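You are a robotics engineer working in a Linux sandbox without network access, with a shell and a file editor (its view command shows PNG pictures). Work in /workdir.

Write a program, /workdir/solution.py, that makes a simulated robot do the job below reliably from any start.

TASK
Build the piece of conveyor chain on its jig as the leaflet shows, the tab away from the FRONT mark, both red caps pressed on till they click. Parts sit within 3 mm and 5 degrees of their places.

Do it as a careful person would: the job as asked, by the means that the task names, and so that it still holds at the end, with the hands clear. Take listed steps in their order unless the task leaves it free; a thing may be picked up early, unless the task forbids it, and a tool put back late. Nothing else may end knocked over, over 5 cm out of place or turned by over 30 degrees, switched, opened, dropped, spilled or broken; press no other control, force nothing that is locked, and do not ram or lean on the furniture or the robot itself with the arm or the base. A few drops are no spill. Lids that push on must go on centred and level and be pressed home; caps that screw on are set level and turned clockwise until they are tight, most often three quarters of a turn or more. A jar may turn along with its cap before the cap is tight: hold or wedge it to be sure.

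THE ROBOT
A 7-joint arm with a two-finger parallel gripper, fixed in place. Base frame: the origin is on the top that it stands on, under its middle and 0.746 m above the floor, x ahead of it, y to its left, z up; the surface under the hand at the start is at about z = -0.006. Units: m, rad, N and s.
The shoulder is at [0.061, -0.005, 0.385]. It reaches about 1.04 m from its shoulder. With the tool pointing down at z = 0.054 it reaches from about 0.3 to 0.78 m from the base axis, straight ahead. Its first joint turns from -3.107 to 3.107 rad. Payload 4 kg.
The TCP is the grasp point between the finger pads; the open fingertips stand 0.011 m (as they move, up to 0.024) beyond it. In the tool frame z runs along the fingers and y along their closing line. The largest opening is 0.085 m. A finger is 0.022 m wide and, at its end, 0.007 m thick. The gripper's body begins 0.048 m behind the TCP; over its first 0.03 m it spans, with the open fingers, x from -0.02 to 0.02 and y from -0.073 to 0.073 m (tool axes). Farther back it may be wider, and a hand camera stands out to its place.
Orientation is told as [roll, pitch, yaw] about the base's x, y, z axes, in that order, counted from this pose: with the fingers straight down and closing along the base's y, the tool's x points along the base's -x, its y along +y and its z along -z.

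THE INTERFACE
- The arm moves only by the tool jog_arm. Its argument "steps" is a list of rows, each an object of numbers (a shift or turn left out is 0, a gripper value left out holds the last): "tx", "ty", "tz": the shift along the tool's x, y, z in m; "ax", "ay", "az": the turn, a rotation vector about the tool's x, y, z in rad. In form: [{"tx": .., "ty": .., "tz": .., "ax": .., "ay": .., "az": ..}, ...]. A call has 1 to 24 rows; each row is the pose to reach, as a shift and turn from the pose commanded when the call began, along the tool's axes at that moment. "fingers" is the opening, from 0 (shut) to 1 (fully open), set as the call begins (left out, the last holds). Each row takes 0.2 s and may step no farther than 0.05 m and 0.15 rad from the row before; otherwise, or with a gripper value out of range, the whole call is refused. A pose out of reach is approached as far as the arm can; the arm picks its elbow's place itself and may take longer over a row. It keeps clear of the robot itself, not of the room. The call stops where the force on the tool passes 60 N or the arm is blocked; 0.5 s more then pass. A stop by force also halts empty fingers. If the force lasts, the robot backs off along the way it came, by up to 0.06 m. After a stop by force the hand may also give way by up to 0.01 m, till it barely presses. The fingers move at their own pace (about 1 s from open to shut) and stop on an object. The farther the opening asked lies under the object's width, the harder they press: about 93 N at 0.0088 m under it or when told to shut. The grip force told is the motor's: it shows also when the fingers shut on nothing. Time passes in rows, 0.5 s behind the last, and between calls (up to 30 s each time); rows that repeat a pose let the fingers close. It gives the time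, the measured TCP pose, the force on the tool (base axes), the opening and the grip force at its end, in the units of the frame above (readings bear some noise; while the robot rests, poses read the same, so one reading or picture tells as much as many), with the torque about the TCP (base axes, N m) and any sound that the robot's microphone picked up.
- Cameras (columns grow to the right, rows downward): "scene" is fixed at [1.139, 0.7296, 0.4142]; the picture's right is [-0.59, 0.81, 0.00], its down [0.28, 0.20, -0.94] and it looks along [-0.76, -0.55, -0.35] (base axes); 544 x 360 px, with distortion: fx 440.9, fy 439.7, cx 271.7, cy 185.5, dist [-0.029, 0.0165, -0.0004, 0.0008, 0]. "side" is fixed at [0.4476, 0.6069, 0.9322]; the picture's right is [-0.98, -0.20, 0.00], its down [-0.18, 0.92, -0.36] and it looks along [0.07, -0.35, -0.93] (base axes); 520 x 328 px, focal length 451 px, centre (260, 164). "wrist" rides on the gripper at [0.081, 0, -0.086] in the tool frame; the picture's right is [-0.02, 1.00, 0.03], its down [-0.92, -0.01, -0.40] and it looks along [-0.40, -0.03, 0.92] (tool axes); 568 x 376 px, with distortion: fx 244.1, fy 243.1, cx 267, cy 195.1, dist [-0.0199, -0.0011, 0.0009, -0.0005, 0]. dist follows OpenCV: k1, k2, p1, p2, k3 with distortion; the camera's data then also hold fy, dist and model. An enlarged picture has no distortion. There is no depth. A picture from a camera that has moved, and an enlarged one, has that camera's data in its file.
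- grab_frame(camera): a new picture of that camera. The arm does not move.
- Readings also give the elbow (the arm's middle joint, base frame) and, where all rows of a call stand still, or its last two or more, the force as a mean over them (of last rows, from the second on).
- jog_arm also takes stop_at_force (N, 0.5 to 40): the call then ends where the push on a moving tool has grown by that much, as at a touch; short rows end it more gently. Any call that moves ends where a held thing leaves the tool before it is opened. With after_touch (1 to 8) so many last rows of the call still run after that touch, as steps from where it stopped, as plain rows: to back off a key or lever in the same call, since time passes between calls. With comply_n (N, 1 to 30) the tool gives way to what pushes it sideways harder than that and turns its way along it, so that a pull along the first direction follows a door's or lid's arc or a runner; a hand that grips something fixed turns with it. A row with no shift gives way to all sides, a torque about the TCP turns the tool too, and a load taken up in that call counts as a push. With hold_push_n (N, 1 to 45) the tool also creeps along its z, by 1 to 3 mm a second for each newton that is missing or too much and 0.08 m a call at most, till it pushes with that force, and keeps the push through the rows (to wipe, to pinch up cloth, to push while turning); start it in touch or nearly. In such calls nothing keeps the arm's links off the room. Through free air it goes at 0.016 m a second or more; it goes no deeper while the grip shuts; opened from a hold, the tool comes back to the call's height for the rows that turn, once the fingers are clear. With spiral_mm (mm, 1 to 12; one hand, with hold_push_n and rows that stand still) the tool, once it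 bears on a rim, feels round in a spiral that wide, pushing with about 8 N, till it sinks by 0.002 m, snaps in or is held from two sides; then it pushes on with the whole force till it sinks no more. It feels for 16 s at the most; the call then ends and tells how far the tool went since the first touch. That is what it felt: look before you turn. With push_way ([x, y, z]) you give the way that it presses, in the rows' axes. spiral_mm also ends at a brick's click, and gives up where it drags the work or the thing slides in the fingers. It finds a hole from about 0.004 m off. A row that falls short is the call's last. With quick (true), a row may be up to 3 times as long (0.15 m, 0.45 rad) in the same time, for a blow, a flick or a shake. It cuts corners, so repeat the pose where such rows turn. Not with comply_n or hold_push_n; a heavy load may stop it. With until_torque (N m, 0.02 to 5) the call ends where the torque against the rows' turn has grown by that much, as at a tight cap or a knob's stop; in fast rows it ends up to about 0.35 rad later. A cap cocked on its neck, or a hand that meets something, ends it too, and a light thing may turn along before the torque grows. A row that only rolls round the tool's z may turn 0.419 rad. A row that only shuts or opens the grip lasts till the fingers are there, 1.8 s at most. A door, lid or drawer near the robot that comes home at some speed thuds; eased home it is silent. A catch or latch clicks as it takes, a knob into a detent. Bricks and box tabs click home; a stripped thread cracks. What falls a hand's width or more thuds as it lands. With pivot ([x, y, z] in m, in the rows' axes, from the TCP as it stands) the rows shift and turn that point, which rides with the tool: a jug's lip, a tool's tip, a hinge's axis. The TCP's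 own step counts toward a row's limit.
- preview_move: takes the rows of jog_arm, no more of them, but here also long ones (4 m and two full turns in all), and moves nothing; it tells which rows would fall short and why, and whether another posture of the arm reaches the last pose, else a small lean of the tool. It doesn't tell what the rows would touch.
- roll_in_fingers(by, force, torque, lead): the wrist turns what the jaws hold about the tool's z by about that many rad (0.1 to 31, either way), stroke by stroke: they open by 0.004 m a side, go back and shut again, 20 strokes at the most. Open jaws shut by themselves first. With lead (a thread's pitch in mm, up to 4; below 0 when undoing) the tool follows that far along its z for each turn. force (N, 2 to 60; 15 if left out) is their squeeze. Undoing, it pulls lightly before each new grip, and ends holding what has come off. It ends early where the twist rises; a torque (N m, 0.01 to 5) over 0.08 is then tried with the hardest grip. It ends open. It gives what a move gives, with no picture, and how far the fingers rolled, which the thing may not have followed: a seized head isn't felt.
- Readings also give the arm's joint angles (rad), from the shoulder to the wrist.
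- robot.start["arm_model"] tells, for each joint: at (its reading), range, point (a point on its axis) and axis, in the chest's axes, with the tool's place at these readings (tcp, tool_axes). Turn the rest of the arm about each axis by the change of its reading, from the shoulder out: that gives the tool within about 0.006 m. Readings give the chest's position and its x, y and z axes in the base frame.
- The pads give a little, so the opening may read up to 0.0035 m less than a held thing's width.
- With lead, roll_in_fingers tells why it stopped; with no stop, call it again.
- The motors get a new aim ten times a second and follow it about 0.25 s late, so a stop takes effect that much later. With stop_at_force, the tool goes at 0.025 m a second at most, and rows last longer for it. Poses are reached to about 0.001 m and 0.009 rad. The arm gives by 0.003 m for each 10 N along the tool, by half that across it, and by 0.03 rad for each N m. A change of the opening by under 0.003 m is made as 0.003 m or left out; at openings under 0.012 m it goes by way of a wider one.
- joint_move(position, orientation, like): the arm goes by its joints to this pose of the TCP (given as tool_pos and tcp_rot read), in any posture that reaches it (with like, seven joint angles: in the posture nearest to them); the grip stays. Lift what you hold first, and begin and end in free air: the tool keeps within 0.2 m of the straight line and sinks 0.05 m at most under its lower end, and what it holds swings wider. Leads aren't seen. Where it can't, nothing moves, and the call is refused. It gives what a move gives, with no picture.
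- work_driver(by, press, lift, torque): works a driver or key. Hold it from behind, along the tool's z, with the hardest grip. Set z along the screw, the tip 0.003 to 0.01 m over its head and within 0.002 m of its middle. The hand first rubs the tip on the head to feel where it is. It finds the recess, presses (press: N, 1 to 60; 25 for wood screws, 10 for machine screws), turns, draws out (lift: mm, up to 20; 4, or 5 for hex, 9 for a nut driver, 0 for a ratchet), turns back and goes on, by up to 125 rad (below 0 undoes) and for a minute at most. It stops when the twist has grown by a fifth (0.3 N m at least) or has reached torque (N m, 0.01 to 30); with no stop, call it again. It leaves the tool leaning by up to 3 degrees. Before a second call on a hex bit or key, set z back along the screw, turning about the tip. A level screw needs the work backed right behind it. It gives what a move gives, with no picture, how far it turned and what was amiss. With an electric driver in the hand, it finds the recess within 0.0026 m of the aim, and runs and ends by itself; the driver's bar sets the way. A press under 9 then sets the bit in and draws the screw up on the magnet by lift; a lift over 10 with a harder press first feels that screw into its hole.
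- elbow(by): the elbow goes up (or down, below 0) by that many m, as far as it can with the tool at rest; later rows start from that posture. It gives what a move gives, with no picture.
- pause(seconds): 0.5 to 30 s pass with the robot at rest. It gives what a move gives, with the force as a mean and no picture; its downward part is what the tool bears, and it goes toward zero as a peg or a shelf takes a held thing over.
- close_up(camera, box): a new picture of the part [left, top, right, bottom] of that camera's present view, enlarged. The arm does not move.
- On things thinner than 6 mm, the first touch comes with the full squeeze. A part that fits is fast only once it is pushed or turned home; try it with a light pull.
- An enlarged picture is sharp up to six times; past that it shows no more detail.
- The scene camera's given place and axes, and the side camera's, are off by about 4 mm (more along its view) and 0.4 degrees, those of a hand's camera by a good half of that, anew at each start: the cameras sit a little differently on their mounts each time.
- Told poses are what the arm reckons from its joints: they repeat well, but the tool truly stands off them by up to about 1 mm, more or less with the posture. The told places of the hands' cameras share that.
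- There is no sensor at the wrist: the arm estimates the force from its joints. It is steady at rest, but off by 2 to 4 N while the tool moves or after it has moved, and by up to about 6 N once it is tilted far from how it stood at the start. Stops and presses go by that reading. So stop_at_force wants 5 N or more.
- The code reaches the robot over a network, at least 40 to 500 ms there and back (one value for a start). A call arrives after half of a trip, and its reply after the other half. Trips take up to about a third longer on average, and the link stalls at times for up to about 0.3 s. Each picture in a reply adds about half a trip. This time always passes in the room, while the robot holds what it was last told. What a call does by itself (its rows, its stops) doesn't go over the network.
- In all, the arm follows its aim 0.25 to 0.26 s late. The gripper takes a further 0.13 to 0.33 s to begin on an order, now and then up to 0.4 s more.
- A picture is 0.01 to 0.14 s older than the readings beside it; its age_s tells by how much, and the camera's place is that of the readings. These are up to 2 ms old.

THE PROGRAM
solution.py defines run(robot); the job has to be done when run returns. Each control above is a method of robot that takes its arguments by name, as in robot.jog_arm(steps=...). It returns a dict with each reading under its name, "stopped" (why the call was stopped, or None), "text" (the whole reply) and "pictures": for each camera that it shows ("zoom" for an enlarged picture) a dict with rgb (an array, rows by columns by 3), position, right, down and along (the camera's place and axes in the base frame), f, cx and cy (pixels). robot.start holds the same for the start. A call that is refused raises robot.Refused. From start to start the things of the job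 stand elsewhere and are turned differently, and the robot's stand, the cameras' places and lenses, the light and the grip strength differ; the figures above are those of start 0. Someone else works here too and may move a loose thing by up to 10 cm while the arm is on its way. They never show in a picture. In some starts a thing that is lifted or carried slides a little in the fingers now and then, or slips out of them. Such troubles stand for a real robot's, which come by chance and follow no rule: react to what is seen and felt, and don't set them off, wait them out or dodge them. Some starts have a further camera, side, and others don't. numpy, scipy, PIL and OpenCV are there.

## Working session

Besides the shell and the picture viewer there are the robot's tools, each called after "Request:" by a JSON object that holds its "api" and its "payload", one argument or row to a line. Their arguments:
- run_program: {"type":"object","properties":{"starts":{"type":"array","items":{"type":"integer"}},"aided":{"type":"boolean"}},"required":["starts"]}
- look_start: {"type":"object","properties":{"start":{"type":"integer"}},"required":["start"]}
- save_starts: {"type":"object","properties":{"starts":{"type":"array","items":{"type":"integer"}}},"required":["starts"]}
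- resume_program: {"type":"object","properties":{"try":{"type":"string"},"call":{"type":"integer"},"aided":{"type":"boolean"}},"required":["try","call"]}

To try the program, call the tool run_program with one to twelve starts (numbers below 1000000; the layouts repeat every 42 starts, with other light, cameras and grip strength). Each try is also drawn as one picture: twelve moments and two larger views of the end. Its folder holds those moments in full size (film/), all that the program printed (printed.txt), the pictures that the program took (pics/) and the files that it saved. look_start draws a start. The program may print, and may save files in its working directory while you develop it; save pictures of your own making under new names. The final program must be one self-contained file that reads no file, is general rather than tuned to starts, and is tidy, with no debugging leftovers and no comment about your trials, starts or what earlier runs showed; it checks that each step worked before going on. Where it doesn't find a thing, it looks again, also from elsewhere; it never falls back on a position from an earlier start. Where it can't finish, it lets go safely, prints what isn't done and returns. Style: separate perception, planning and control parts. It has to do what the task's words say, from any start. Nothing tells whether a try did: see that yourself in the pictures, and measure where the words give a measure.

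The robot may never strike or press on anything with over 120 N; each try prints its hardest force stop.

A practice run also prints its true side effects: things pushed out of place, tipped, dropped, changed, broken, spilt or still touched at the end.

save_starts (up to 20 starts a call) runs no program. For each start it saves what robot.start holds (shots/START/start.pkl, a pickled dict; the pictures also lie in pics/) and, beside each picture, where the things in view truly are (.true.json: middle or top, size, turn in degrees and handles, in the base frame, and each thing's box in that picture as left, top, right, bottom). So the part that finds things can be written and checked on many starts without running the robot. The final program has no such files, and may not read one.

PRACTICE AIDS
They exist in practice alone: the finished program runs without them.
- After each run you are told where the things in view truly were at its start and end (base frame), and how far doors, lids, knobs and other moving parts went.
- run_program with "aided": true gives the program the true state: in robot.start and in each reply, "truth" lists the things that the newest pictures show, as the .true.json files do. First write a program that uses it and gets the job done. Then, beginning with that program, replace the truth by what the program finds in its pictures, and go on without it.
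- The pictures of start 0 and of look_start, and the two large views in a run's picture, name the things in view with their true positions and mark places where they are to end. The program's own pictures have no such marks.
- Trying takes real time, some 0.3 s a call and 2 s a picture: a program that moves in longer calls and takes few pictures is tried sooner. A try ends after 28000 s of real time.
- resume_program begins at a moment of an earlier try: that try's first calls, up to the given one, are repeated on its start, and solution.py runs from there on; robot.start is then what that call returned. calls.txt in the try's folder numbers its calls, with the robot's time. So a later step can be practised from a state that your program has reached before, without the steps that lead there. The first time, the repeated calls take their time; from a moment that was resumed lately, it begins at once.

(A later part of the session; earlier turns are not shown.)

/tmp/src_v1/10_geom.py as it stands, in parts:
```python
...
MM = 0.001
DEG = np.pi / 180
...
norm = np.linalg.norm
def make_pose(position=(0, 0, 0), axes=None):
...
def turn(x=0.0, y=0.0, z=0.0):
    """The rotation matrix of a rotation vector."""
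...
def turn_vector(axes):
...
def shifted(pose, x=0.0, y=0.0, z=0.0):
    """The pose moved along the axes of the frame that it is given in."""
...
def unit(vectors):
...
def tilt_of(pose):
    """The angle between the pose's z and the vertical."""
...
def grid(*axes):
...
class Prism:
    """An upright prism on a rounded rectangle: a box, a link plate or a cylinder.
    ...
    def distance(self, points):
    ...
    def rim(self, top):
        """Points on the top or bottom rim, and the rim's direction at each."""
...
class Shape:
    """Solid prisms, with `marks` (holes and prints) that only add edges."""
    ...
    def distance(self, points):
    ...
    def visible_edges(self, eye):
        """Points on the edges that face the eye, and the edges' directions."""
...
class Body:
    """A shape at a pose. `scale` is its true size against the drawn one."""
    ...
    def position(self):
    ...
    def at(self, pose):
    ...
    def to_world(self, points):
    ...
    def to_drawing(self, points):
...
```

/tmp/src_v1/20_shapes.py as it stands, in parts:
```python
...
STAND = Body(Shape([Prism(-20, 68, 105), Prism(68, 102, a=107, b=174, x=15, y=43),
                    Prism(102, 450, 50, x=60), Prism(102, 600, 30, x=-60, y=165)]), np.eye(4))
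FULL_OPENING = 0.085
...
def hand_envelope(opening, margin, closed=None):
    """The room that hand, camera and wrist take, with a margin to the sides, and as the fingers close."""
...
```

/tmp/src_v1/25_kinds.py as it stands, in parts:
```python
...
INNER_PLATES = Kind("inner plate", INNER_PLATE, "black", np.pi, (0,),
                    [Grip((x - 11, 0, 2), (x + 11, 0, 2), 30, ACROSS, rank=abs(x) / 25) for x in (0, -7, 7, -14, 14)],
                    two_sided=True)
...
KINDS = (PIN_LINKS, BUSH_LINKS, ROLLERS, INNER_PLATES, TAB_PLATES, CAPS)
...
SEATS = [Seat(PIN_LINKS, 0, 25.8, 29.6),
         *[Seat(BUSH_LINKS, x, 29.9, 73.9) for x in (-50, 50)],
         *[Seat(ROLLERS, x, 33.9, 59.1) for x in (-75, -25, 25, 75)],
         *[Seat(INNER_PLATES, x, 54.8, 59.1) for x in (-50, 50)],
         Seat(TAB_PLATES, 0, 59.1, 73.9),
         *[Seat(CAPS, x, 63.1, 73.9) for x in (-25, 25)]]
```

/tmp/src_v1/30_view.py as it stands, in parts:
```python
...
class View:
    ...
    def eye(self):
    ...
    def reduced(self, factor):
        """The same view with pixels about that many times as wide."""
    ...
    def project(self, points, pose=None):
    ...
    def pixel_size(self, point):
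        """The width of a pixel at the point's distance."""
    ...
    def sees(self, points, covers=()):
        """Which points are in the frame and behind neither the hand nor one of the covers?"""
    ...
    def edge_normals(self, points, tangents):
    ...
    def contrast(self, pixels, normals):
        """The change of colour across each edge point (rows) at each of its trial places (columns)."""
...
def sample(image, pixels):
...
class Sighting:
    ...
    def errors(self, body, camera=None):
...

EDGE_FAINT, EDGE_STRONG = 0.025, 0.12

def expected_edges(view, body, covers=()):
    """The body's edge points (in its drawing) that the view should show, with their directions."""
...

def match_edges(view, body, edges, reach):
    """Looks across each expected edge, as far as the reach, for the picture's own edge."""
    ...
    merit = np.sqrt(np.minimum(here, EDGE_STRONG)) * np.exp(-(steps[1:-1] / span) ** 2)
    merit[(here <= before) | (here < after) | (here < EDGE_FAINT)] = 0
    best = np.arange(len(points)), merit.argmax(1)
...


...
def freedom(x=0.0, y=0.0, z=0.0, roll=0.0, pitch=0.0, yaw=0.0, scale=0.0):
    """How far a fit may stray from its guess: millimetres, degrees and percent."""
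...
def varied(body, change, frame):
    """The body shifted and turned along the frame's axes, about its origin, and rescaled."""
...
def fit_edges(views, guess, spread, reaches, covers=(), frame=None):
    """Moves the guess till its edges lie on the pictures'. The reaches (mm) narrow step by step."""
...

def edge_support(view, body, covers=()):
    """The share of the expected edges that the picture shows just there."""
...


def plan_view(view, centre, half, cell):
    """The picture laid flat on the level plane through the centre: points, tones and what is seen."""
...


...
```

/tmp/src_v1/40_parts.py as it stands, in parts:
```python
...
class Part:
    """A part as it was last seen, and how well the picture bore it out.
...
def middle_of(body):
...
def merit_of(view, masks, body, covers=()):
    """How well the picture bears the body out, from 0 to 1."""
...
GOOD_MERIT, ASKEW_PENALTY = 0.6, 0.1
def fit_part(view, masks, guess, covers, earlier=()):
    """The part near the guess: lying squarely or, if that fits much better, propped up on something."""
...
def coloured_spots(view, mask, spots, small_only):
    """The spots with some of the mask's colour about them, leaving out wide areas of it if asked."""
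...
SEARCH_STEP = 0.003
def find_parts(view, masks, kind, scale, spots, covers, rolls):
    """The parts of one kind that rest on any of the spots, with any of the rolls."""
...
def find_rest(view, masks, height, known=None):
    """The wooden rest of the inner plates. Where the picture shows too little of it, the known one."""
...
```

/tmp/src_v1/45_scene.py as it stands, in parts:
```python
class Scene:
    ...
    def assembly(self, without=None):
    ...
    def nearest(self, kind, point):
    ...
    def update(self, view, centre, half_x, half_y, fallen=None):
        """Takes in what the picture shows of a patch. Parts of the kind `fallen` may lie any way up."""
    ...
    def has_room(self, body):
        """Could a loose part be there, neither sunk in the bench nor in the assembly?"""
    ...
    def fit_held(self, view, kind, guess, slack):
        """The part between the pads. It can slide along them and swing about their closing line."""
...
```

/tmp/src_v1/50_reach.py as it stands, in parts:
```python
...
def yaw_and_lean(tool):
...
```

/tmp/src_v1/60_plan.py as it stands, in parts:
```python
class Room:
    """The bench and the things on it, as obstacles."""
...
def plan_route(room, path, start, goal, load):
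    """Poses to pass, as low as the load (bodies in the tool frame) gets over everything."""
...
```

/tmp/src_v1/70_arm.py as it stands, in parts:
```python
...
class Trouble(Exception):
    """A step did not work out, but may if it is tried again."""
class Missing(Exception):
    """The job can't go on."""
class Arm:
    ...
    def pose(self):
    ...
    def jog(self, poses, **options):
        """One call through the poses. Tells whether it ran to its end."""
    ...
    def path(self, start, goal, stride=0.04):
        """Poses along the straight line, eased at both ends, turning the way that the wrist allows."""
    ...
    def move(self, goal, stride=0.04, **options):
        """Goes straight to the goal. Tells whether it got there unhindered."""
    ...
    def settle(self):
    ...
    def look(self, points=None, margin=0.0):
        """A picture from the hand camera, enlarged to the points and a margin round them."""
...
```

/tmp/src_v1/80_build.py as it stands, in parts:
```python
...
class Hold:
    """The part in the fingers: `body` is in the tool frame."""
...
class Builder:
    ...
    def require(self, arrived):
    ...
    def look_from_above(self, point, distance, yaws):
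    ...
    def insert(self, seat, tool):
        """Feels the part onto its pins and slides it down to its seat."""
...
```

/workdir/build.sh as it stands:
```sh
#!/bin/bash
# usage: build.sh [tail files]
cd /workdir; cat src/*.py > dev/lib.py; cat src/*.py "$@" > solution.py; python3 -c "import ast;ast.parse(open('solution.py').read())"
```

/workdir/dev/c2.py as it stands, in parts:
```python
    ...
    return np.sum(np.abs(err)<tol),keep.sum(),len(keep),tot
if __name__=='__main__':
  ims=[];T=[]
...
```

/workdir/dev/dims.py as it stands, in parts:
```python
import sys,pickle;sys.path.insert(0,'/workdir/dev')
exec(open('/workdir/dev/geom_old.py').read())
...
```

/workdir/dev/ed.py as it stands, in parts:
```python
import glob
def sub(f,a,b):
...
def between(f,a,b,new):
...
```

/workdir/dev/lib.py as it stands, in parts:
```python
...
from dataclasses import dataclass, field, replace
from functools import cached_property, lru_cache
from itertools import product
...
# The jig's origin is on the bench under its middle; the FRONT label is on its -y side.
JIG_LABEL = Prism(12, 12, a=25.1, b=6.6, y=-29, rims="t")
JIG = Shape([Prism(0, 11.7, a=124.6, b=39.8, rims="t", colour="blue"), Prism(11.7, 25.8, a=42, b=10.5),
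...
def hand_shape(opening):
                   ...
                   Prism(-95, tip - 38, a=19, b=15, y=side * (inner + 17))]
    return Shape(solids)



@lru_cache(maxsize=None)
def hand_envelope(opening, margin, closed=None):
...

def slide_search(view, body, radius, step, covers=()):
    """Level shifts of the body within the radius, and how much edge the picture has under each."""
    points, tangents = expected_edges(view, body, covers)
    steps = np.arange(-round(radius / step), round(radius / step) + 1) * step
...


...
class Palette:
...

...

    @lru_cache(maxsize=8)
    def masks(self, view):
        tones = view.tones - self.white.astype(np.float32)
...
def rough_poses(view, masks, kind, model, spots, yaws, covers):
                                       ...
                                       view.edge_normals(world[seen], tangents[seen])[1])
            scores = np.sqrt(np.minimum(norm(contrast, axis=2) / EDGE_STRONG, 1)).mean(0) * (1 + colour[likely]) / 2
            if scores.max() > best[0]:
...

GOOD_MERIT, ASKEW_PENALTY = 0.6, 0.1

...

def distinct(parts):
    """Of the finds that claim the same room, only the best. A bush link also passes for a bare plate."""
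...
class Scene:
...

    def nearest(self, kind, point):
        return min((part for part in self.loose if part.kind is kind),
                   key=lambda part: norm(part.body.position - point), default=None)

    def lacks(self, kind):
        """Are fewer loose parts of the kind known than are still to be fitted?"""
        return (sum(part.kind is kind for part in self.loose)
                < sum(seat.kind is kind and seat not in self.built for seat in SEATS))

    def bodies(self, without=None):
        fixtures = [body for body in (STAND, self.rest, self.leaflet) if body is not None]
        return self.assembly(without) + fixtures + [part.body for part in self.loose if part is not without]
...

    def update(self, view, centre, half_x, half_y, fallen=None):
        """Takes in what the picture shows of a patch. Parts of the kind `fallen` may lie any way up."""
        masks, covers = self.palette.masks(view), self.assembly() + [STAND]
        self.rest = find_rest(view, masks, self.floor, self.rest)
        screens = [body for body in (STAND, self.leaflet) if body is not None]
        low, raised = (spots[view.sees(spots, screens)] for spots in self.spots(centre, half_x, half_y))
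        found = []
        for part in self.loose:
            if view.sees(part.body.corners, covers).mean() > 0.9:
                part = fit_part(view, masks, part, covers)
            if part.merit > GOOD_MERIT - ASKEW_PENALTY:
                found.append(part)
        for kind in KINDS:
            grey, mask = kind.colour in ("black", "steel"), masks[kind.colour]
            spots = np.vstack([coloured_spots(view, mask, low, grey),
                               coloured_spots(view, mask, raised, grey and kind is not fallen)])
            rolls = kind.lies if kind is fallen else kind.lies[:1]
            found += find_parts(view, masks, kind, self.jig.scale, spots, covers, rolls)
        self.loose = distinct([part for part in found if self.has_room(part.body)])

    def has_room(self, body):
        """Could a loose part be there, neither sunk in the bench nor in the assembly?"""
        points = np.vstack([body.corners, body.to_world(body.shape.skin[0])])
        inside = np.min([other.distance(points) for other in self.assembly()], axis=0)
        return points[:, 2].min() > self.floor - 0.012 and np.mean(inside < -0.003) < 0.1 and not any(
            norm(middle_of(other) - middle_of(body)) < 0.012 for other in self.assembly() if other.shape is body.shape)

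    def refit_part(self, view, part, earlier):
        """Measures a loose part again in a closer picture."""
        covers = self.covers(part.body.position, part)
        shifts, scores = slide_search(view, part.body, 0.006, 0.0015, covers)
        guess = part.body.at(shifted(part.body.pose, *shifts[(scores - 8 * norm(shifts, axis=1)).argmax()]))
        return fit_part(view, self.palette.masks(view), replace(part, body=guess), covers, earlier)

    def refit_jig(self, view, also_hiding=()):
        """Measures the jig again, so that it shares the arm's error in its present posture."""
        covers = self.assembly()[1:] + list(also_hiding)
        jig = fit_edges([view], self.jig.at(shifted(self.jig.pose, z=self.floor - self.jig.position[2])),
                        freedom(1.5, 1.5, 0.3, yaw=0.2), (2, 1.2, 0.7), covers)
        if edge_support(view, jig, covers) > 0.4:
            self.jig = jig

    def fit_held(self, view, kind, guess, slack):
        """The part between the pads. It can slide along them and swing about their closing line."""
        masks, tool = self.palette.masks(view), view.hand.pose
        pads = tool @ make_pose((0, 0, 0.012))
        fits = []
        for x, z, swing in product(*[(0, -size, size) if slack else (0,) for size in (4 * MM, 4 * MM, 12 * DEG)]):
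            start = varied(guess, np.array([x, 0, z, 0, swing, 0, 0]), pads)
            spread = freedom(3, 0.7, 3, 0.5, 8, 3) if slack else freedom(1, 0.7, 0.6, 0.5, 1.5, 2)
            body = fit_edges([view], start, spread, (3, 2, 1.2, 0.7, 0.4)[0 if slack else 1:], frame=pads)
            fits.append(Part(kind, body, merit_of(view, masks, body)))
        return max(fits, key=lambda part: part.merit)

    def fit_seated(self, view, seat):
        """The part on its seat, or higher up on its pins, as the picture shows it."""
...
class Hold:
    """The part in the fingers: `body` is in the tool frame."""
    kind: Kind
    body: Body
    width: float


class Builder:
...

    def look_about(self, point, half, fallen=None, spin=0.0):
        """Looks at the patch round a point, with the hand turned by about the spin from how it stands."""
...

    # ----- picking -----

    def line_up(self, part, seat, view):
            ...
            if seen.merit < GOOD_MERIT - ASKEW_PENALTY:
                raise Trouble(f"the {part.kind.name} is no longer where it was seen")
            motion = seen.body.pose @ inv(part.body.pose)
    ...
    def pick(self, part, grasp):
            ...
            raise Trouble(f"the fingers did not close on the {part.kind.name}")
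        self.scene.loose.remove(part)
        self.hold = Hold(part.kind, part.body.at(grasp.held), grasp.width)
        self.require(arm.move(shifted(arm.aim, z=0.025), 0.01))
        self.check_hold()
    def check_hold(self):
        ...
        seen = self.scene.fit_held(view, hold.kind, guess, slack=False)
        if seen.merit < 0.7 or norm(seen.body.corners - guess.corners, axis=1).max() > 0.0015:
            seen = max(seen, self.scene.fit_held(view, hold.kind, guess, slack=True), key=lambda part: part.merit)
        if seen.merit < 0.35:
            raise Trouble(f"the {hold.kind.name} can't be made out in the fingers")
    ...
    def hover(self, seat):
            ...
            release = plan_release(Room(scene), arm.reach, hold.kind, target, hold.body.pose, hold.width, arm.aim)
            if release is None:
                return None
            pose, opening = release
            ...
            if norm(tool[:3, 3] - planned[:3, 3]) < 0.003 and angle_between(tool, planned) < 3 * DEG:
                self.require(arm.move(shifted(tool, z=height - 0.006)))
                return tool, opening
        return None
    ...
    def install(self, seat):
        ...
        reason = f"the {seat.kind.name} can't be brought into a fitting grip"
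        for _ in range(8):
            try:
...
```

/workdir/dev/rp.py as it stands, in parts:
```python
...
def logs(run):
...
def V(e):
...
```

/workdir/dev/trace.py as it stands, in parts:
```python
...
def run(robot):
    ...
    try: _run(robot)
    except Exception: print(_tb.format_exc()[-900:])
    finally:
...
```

```bash
cd /workdir/dev; cat > /tmp/e.py <<'EOF'
import sys;sys.path.insert(0,'/workdir/dev')
from ed import *
sub('20','JIG_LABEL = Prism(12, 12, a=25.1, b=6.6, y=-29, rims="t")','JIG_LABEL = Prism(12, 12, a=25.1, b=6.6, y=-29, rims="t", colour="paper")')
sub('20','    return Shape(solids)\n\n\n\n','    return Shape(solids)\n\n\n')
sub('30','EDGE_FAINT, EDGE_STRONG = 0.025, 0.12','EDGE_FAINT, EDGE_BOLD, EDGE_STRONG = 0.025, 0.05, 0.12')
sub('30','def match_edges(view, body, edges, reach):','def match_edges(view, body, edges, reach, least=EDGE_FAINT):')
sub('30','(here < EDGE_FAINT)','(here < least)')
between('30','def edge_support','def plan_view','''def shown_edges(view, body, edges, least=EDGE_FAINT):
    """The normals of those of the edges that the picture shows just where they are expected."""
    tolerance = max(1.0, 0.25 * MM / view.pixel_size(body.position))
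    sighting = match_edges(view, body, edges, 0.4 * MM, least)
    return sighting.normals[np.abs(sighting.errors(body)) < tolerance]


def edge_support(view, body, covers=()):
    """The share of the expected edges that the picture shows."""
    edges = expected_edges(view, body, covers)
    return len(shown_edges(view, body, edges)) / max(len(edges[0]), 25)


def unclaimed(view, bodies):
    """An image that is 1 where an edge would belong to none of the bodies, and 0 elsewhere."""
    image = np.ones(view.size[::-1], np.float32)
    for body in bodies:
        points, tangents = expected_edges(view, body, [other for other in bodies if other is not body])
        strokes = view.project(body.to_world(np.stack([points - 3.5 * tangents, points + 3.5 * tangents], axis=1)))
        width = int(min(2.5 + 1.2 * MM / view.pixel_size(body.position), 12))
        cv2.polylines(image, list(np.round(strokes).astype(np.int32)), False, 0, width)
        for label in (mark for mark in body.shape.marks if mark.colour and len(points)):
            cv2.fillConvexPoly(image, np.round(view.project(body.to_world(label.rim(True)[0]))).astype(np.int32), 0)
    return image


def own_support(view, body, covers, free):
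    """As edge_support, but of bold edges in the free parts of the picture, and in both of its directions."""
    points, tangents = expected_edges(view, body, covers)
    pixels, normals = view.edge_normals(body.to_world(points), tangents @ body.pose[:3, :3].T)
    columns, rows = np.round(pixels).astype(int).T
    own = free[rows, columns] > 0
    shown = shown_edges(view, body, (points[own], tangents[own]), EDGE_BOLD)
    found, expected = (np.sqrt(max(np.linalg.det(n.T @ n), 0)) for n in (shown, normals[own]))
    return found / max(expected, 12)


def edge_scores(view, body, shifts, step, covers=()):
    """How much edge the picture has under the body at each of the shifts, which lie about a step apart."""
    points, tangents = expected_edges(view, body, covers)
    if len(points) < 12:
        return np.zeros(len(shifts))
    thin = slice(None, None, 1 + len(points) // 120)
    world = body.to_world(points[thin])
    _, normals = view.edge_normals(world, tangents[thin] @ body.pose[:3, :3].T)
    coarse = view.reduced(step / view.pixel_size(body.position) / 1.5)
    return boldness(coarse.contrast(coarse.project(world[:, None] + shifts), normals)).mean(0)


def boldness(contrast):
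    return np.sqrt(np.minimum(norm(contrast, axis=-1) / EDGE_STRONG, 1))


def slide_search(view, body, radius, step, covers=()):
    """Level shifts of the body within the radius, and their edge scores."""
    steps = np.arange(-round(radius / step), round(radius / step) + 1) * step
    shifts = grid(steps, steps, [0.0])
    return shifts, edge_scores(view, body, shifts, step, covers)


''')
s=open('/workdir/src/30_view.py').read();i=s.rindex('\n\ndef slide_search');open('/workdir/src/30_view.py','w').write(s[:i])
sub('40','scores = np.sqrt(np.minimum(norm(contrast, axis=2) / EDGE_STRONG, 1)).mean(0) *','scores = boldness(contrast).mean(0) *')
sub('40','GOOD_MERIT, ASKEW_PENALTY = 0.6, 0.1','GOOD_MERIT, SURE_MERIT, ASKEW_PENALTY = 0.6, 0.72, 0.1')
sub('40','''    @lru_cache(maxsize=8)
    def masks''','    def masks')
sub('40','def distinct(parts):','''def all_turns(kind):
    """Axes for a part of the kind that cover, coarsely, every way that it can be turned."""
    step = 22.5 * DEG
    for tilt in np.arange(5 if kind.two_sided else 9) * step:
        ways = max(1, round(kind.period * np.sin(tilt) / step))
        period = 2 * np.pi if np.sin(tilt) > 0.1 else max(kind.period, 0.01)
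        for way, yaw in product(range(ways), np.arange(0, period, 10 * DEG if kind.period else 15 * DEG)):
            yield turn(z=yaw) @ turn(x=tilt) @ turn(z=kind.period * way / ways)


def strewn_poses(view, masks, free, kind, scale, middles):
    """Tries the part, turned every way, at all the middles. Gives the tries with the most edge of their own."""
    centre = middles.mean(0)
    coarse = view.reduced(SEARCH_STEP / view.pixel_size(centre) / 1.5)
    fitting = np.any([masks[colour] for colour in set(kind.shape.skin[1])], axis=0).astype(np.float32)
    skin = kind.shape.skin[0][::1 + len(kind.shape.skin[0]) // 14]
    tries = []
    for axes in all_turns(kind):
        body = Body(kind.shape, make_pose(axes=axes), scale)
        body = body.at(shifted(body.pose, *centre - middle_of(body)))
        colour = sample(fitting, view.project(body.to_world(skin)[:, None] + middles - centre)).mean(0)
        shifts = middles[colour > 0.6] - centre
        if not len(shifts):
            continue
        points, tangents = body.shape.visible_edges(body.to_drawing(view.eye))
        thin = slice(None, None, 1 + len(points) // 70)
        world = body.to_world(points[thin])
        _, normals = view.edge_normals(world, tangents[thin] @ axes.T)
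        places = world[:, None] + shifts
        own = sample(free, view.project(places))
        scores = (own * boldness(coarse.contrast(coarse.project(places), normals)) + 0.45 * (1 - own)).mean(0)
        for _ in range(3):
            best = shifts[scores.argmax()]
            tries.append((scores.max(), body.at(shifted(body.pose, *best))))
            scores[norm(np.cross(shifts - best, unit(centre + best - view.eye)), axis=1) < 0.012] = 0
    kept = []
    for _, body in sorted(tries, key=lambda entry: -entry[0])[:400]:
        if sum(norm((middle_of(other) - middle_of(body))[:2]) < 0.012 for other in kept) < 8 and len(kept) < 32:
            kept.append(body)
    return kept


def fit_strewn(views, guess, covers):
    """Refines a guess from the first picture: the others give its distance, and all together its pose."""
    body = fit_edges(views[:1], guess, freedom(5, 5, 8, 12, 12, 8), (4, 3, 2), covers, make_pose(middle_of(guess)))
    shifts = np.arange(-0.03, 0.03, 0.002)[:, None] * unit(middle_of(body) - views[0].eye)
    scores = sum(edge_scores(view, body, shifts, 0.002, covers) for view in views)
    body = body.at(shifted(body.pose, *shifts[scores.argmax()]))
    return fit_edges(views, body, freedom(6, 6, 10, 15, 15, 15), (3, 2, 1.5, 1, 0.6), covers, make_pose(middle_of(body)))


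def slid_poses(view, guess, pads):
    """The likeliest ways for a held body to have slid and swung between the pads."""
    shifts = grid(np.arange(-12, 13), [0], np.arange(-8, 19)) * MM @ pads[:3, :3].T
    tries = []
    for swing, spin in product(np.arange(-36, 37, 4) * DEG, (0, -4 * DEG, 4 * DEG)):
        body = varied(guess, np.array([0, 0, 0, 0, swing, spin, 0]), pads)
        scores = edge_scores(view, body, shifts, MM)
        tries.append((scores.max(), body.at(shifted(body.pose, *shifts[scores.argmax()]))))
    return [body for _, body in sorted(tries, key=lambda entry: -entry[0])[:12]]


def distinct(parts):''')
between('45','    def nearest','    def bodies','''    def nearest(self, kind, point):
        """The nearest loose part of the kind; a doubtful one only where there is no sure one."""
        return min((part for part in self.loose if part.kind is kind), default=None,
                   key=lambda part: (part.merit < SURE_MERIT, norm(part.body.position - point)))

    def lacks(self, kind):
        """Are fewer loose parts of the kind known for sure than are still to be fitted?"""
        return (sum(part.kind is kind and part.merit >= SURE_MERIT for part in self.loose)
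                < sum(seat.kind is kind and seat not in self.built for seat in SEATS))

''')
between('45','    def update','    def has_room','''    def update(self, view, centre, half_x, half_y, fallen=None):
        """Takes in what the picture shows of a patch. Parts of the kind `fallen` may lie any way up."""
        masks, covers = self.palette.masks(view), self.assembly() + [STAND]
        self.rest = find_rest(view, masks, self.floor, self.rest)
        screens = [body for body in (STAND, self.leaflet) if body is not None]
        low, raised = (spots[view.sees(spots, screens)] for spots in self.spots(centre, half_x, half_y))
        found = []
        for kind in KINDS:
            grey, mask = kind.colour in ("black", "steel"), masks[kind.colour]
            spots = np.vstack([coloured_spots(view, mask, low, grey),
                               coloured_spots(view, mask, raised, grey and kind is not fallen)])
            rolls = kind.lies if kind is fallen else kind.lies[:1]
            if self.wanted(kind):
                found += find_parts(view, masks, kind, self.jig.scale, spots, covers, rolls)
        free = unclaimed(view, self.assembly() + [self.rest] * (self.rest is not None))
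        self.loose = [part for known in self.loose if (part := self.seen_again(view, masks, known, covers))]
        self.add([part for part in found if own_support(view, part.body, covers, free) > 0.5])

    @staticmethod
    def seen_again(view, masks, known, covers):
        """What is known of a loose part after this picture, or None if it is gone."""
        if view.sees(known.body.corners, covers).mean() < 0.9:
            return known
        part = fit_part(view, masks, known, covers)
        if part.merit < GOOD_MERIT - ASKEW_PENALTY:
            return None
        stayed = norm((part.flat or part.body).corners - known.body.corners, axis=1).max() < 0.002
        return known if stayed and known.merit > part.merit else part

    def add(self, parts):
        """Adds finds to the loose parts. Doubtful ones go once there are enough sure ones."""
        self.loose = distinct([part for part in self.loose + parts if self.has_room(part.body)])
        self.loose = [part for part in self.loose if part.merit >= SURE_MERIT or self.lacks(part.kind)]

    def add_strewn(self, views, kind, centre, half):
        """Takes in a part that lies or leans anyhow on other things, from pictures of several sides."""
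        steps = np.arange(-half, half, SEARCH_STEP)
        points = grid(steps, steps, (0.015, 0.04, 0.065)) + (*centre[:2], self.floor)
        others = self.assembly() + [self.rest] * (self.rest is not None) + [
            part.body for part in self.loose if part.merit >= SURE_MERIT and not (part.kind is kind and part.flat)]
        gaps = np.min([body.distance(points) for body in others] + [points[:, 2] - self.floor], axis=0)
        points, covers, found = points[(gaps > -0.006) & (gaps < 0.022)], self.assembly(), []
        masks, frees = [self.palette.masks(view) for view in views], [unclaimed(view, others) for view in views]
        for k, view in enumerate(views):
            middles = points[view.sees(points)]
            for guess in strewn_poses(view, masks[k], frees[k], kind, self.jig.scale, middles) if len(middles) else ():
                body = fit_strewn(views[k:] + views[:k], guess, covers)
                if np.median([own_support(v, body, covers, free) for v, free in zip(views, frees)]) > 0.5:
                    found.append(Part(kind, body, np.mean([merit_of(v, m, body, covers) for v, m in zip(views, masks)])))
            if any(part.merit > 0.8 for part in found):
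                break
        self.add([part for part in found if part.merit > GOOD_MERIT])

''')
sub('45','''    def lacks(self, kind):
        """Are fewer loose parts of the kind known for sure than are still to be fitted?"""
        return (sum(part.kind is kind and part.merit >= SURE_MERIT for part in self.loose)
                < sum(seat.kind is kind and seat not in self.built for seat in SEATS))
''','''    def wanted(self, kind):
        """How many parts of the kind are still to be fitted."""
        return sum(seat.kind is kind and seat not in self.built for seat in SEATS)

    def lacks(self, kind):
        """Are fewer loose parts of the kind known for sure than are wanted?"""
        return sum(part.kind is kind and part.merit >= SURE_MERIT for part in self.loose) < self.wanted(kind)
''')
between('45','    def fit_held','    def fit_seated','''    def fit_held(self, view, kind, guess, slack):
        """The part between the pads. With slack it may have slid along them and swung about their closing line."""
        masks, pads = self.palette.masks(view), view.hand.pose @ make_pose((0, 0, 0.012))
        if slack:
            bodies = [fit_edges([view], start, freedom(3, 0.7, 3, 0.5, 8, 3), (3, 2, 1.2, 0.7, 0.4), frame=pads)
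                      for start in [guess] + slid_poses(view, guess, pads)]
        else:
            bodies = [fit_edges([view], guess, freedom(1, 0.7, 0.6, 0.5, 1.5, 2), (2, 1.2, 0.7, 0.4), frame=pads)]
        return max((Part(kind, body, merit_of(view, masks, body)) for body in bodies), key=lambda part: part.merit)

''')
EOF
python3 /tmp/e.py && cd .. && ./build.sh dev/trace.py && cd dev && cat > c7.py <<'EOF'
from rp import *
import collections
e=[e for e in logs('016_start6') if e['n']==78][0];v,S=V(e),SC(e);k=KINDS[e['kind']];g=Body(k.shape,e['guess'],e['scale'])
def d(a,b,R): return np.r_[(middle_of(b)-middle_of(a))@R/MM,turn_vector(b.pose[:3,:3]@a.pose[:3,:3].T)@R/DEG].round(1)
t=time.time();p=S.fit_held(v,k,g,True);print(p.merit,d(g,p.body,e['tool'][:3,:3]),time.time()-t)
rng=np.random.default_rng(0);D=collections.defaultdict(list)
for r in RUNS[::2]:
    for e in [e for e in logs(r) if e['what']=='held'][::3]:
        v,S=V(e),SC(e);k=KINDS[e['kind']];g=S.fit_held(v,k,Body(k.shape,e['guess'],e['scale']),False)
        if g.merit<.7: continue
        pads=v.hand.pose@make_pose((0,0,.012));s=varied(g.body,np.array([rng.uniform(-6,6)*MM,0,rng.uniform(-10,2)*MM,0,rng.uniform(-20,20)*DEG,0,0]),pads)
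        p=S.fit_held(v,k,s,True);x=d(g.body,p.body,e['tool'][:3,:3]);D[k.name].append([g.merit,p.merit,norm(x[:3]),norm(x[3:5])])
for k,x in D.items(): print(k,len(x),np.percentile(x,[0,50,100],axis=0).T.round(2).tolist())
EOF
python3 c7.py
```

```text
0.896 [-1.   0.4 16.  -0.1  0.2  0.8] 0.6914660930633545
pin link 8 [[0.89, 0.95, 0.98], [0.9, 0.95, 0.98], [0.0, 0.0, 0.0], [0.0, 0.0, 0.1]]
bush link 9 [[0.91, 0.93, 0.96], [0.9, 0.94, 0.96], [0.0, 0.0, 0.0], [0.0, 0.0, 0.1]]
roller 22 [[0.86, 0.94, 0.99], [0.9, 0.96, 0.99], [0.0, 0.14, 0.64], [0.0, 0.12, 0.51]]
inner plate 11 [[0.87, 0.94, 0.98], [0.9, 0.96, 0.98], [0.0, 0.22, 0.58], [0.0, 0.2, 0.64]]
tab plate 6 [[0.87, 0.94, 0.95], [0.92, 0.94, 0.96], [0.1, 0.26, 1.0], [0.1, 0.38, 1.22]]
cap 8 [[0.97, 0.98, 1.0], [0.97, 1.0, 1.0], [0.0, 0.25, 0.5], [0.0, 0.15, 0.41]]
```

```bash
cd /workdir/dev; cat > /tmp/e.py <<'EOF'
import sys;sys.path.insert(0,'/workdir/dev')
from ed import *
sub('40','np.arange(-8, 19)','np.arange(-8, 25)')
between('80','    def look_about','    # ----- picking','''    def look_at_patch(self, point, half, spin=0.0):
        """A picture of the patch round a point, with the hand turned by about the spin from how it stands."""
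        point = np.array([*point[:2], self.scene.floor])
        yaw = yaw_and_lean(self.arm.aim)[0] + spin
        self.look_from_above(point, 2 * half, yaw + np.array([0, 1, -1, 2, -2, 3, -3, 4]) * np.pi / 4)
        return self.arm.look(point + half * np.array([(1, 0, 0), (-1, 0, 0), (0, 1, 0), (0, -1, 0)]))

    def look_about(self, point, half, fallen=None, spin=0.0):
        view = self.look_at_patch(point, half, spin)
        self.scene.update(view, point, half, half, fallen)
        return view

    def look_all_round(self, point, half, kind):
        """Looks from three sides for a part that has fallen onto other things."""
        views = [self.look_at_patch(point, half + 0.06, spin * DEG) for spin in (0, 120, 120)]
        self.scene.add_strewn(views, kind, point, half)

    def clear_up_doubts(self, kind):
        """Looks from several sides at the parts of the kind that showed poorly or seem propped up."""
        doubtful = [part for part in self.scene.loose if part.kind is kind and (part.flat or part.merit < SURE_MERIT)]
        for part in sorted(doubtful, key=lambda part: -part.merit)[:2]:
            if part in self.scene.loose:
                self.look_all_round(middle_of(part.body), 0.06, kind)

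    def search(self, kind, lost_at):
        """Looks ever more widely till all loose parts of the kind are known, however they lie."""
        scene, stages = self.scene, []
        if lost_at is not None:
            stages += [partial(self.look_about, lost_at, 0.15, kind),
                       partial(self.look_about, lost_at, 0.2, kind, np.pi / 2),
                       partial(self.look_all_round, lost_at, 0.09, kind)]
        fixtures = [*scene.jig.to_world(grid((-70, 70), [0], [0]))] + ([scene.rest.position] if scene.rest else [])
        stages += [partial(self.survey, kind),
                   *[partial(self.look_all_round, point, 0.1, kind) for point in fixtures],
                   partial(self.survey, kind, 0.36, (-0.2, 0.1))]
        for stage in stages:
            stage()
            self.clear_up_doubts(kind)
            if not scene.lacks(kind):
                return

    def find(self, kind, lost_at=None):
        """A loose part of the kind, freshly seen, with the picture that shows it."""
        if lost_at is not None or self.scene.lacks(kind):
            self.search(kind, lost_at)
        place = self.scene.jig.position if lost_at is None else lost_at
        for _ in range(4):
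            part = self.scene.nearest(kind, place)
            if part is None:
                break
            place = part.body.position
            view = self.look_about(place, 0.12)
            part = self.scene.nearest(kind, place)
            if part is not None and norm(part.body.position - place) < 0.04:
                return part, view
            if self.scene.lacks(kind):
                self.search(kind, place)
        raise Missing(f"no loose {kind.name} is to be seen")

''')
sub('10','from functools import cached_property, lru_cache','from functools import cached_property, lru_cache, partial')
sub('80','''                raise Trouble(f"the {part.kind.name} is no longer''','''                scene.loose.remove(part)
                raise Trouble(f"the {part.kind.name} is no longer''')
sub('80','''        self.hold = Hold(part.kind, part.body.at(grasp.held), grasp.width)
''','''        self.hold = Hold(part.kind, part.body.at(grasp.held), grasp.width, grasp.held)
        if grasp.square:
            self.shunned.pop()
''')
sub('80','''    """The part in the fingers: `body` is in the tool frame."""
    kind: Kind
    body: Body
    width: float
''','''    """The part in the fingers. `body`, and its pose as it was `taken`, are in the tool frame."""
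    kind: Kind
    body: Body
    width: float
    taken: np.ndarray

    @property
    def secure(self):
        return self.body.position[2] - self.taken[2, 3] < 0.006
''')
sub('80','seen.merit < 0.7 or','seen.merit < 0.8 or');sub('80','seen.merit < 0.35','seen.merit < 0.45')
sub('80','            if release is None:\n','            if release is None or not hold.secure:\n')
sub('80','''                self.require(arm.move(shifted(tool, z=height - 0.006)))
                return tool, opening''','''                self.require(arm.move(shifted(tool, z=height - 0.006)))
                return tool, opening''')
sub('80','for _ in range(8):','for _ in range(16):')
EOF
python3 /tmp/e.py; cat >> trace.py <<'EOF'
@_wrap(Scene,'add_strewn')
def _(old,self,V,kind,c,h):
    for v in V: _keep('strewn',v,self,args=(KINDS.index(kind),c,h))
    t=_tm.time();old(self,V,kind,c,h)
    _say('  strewn log%d %.0fs'%(len(_LOG)-3,_tm.time()-t),[(_crop(V[0],p.body,self.assembly(),label='strewn'),'%.2f t%d'%(p.merit,tilt_of(p.body.pose)/DEG),self.jig.to_drawing(middle_of(p.body)).round().tolist()) for p in self.loose if p.kind is kind and norm((p.body.position-c)[:2])<h*1.5])
EOF
cat > drop.py <<'EOF'


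# ---------------- dev: drops on purpose ----------------
_PDROP,_PJIG=0.55,0.5
@_wrap(Builder,'hover')
def _(old,self,seat):
    arm=self.arm;rng=_ST.setdefault('rng',np.random.default_rng(int(abs(self.scene.jig.position[0])*1e6)))
    done=_ST.setdefault('dropped',[])
    if seat in done or rng.random()>_PDROP:
        done.append(seat);return old(self,seat)
    done.append(seat);tr=self.travel
    def travel(goal):
        del self.travel
        load=[Body(hand_envelope(round(arm.opening,3),0.0),np.eye(4)),self.hold.body]
        R=[arm.aim]+plan_route(Room(self.scene),arm.path,arm.aim,goal,load)
        k=int(np.argmax([norm((b-a)[:2,3]) for a,b in zip(R,R[1:])]))
        for p in R[1:k+1]: arm.move(p)
        P=arm.path(R[k],R[k+1],.004);L=norm((R[k+1]-R[k])[:2,3])
        f=1-rng.uniform(0,.05)/L if rng.random()<_PJIG else rng.random()
        arm.move(P[int(np.clip(f,0,.999)*len(P))])
        w=unit(np.r_[(R[k+1]-R[k])[:2,3],0])*rng.uniform(0,.008)
        _say('  DROP at',self.scene.jig.to_drawing(middle_of(self.hold.body.at(arm.aim@self.hold.body.pose))).round().tolist())
        arm.jog([shifted(arm.aim,*w*i) for i in (1,2,3)],fingers=min(1,(self.hold.width+.008)/FULL_OPENING))
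        arm.settle();self.hold=None;raise Trouble('dropped '+seat.kind.name+' on purpose')
    self.travel=travel
    try: return old(self,seat)
    finally: self.__dict__.pop('travel',None)
EOF
cd ..; sed -i 's/    except Exception: print/    except Exception: print/' dev/trace.py; cat >> dev/trace.py <<'EOF'
def print(*a):
    import builtins
    s=' '.join(map(str,a))
    if _QUIET and s.startswith(('Trying again','lay down')): return
    builtins.print(s)
_QUIET=False
EOF
echo "_QUIET=True" >> dev/drop.py; ./build.sh dev/trace.py dev/drop.py; cd dev; cat > c8.py <<'EOF'
from rp import *
def desc(S): return ' '.join('%s%.2f'%(p.kind.name[0],p.merit)+('t%d'%(tilt_of(p.body.pose)/DEG))*int(tilt_of(p.body.pose)>.01) for p in sorted(S.loose,key=lambda p:KINDS.index(p.kind)))
if __name__=='__main__':
    L=logs('016_start8');S=SC(L[0])
    for e in [e for e in L if e['what']=='update' and e['n'] in (0,1,2,3,4,24,35)]:
        c,hx,hy,f=e['args'];t=time.time();S.built=SC(e).built;S.update(V(e),c,hx,hy,None if f is None else KINDS[f]);print(e['n'],'%.0fs'%(time.time()-t),desc(S))
    L=logs('016_start6');E=[e for e in L if e['n'] in (62,63,64)];S=SC(E[0]);c=E[2]['guess'][:3,3];t=time.time()
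    S.add_strewn([V(e) for e in E],INNER_PLATES,c,.09);print(time.time()-t,desc(S))
EOF
python3 c8.py
```

```text
0 5s b0.93 b0.91
1 7s p0.96 b0.93 b0.91 r0.92 r0.88 c0.90 c0.89
2 12s p0.96 b0.93 b0.91 r0.96 r0.94 r0.94 r0.92 i0.99 i0.90 c0.90 c0.89
3 11s p0.96 b0.93 b0.91 r0.96 r0.94 r0.94 r0.92 i0.99 i0.91 t0.87 c0.90 c0.89
4 6s p0.96 b0.93 b0.91 r0.96 r0.94 r0.94 r0.92 i0.99 i0.91 t0.87 c0.92 c0.90
24 7s b0.91 r0.96 r0.94 r0.94 r0.92 i0.99 i0.91 t0.87 c0.92 c0.90
35 7s r0.96 r0.94 r0.94 i0.99 i0.91 t0.87 c0.92 c0.91
12.186244249343872 i0.92 i0.81t11 t0.84t5 c0.84 c0.80
```

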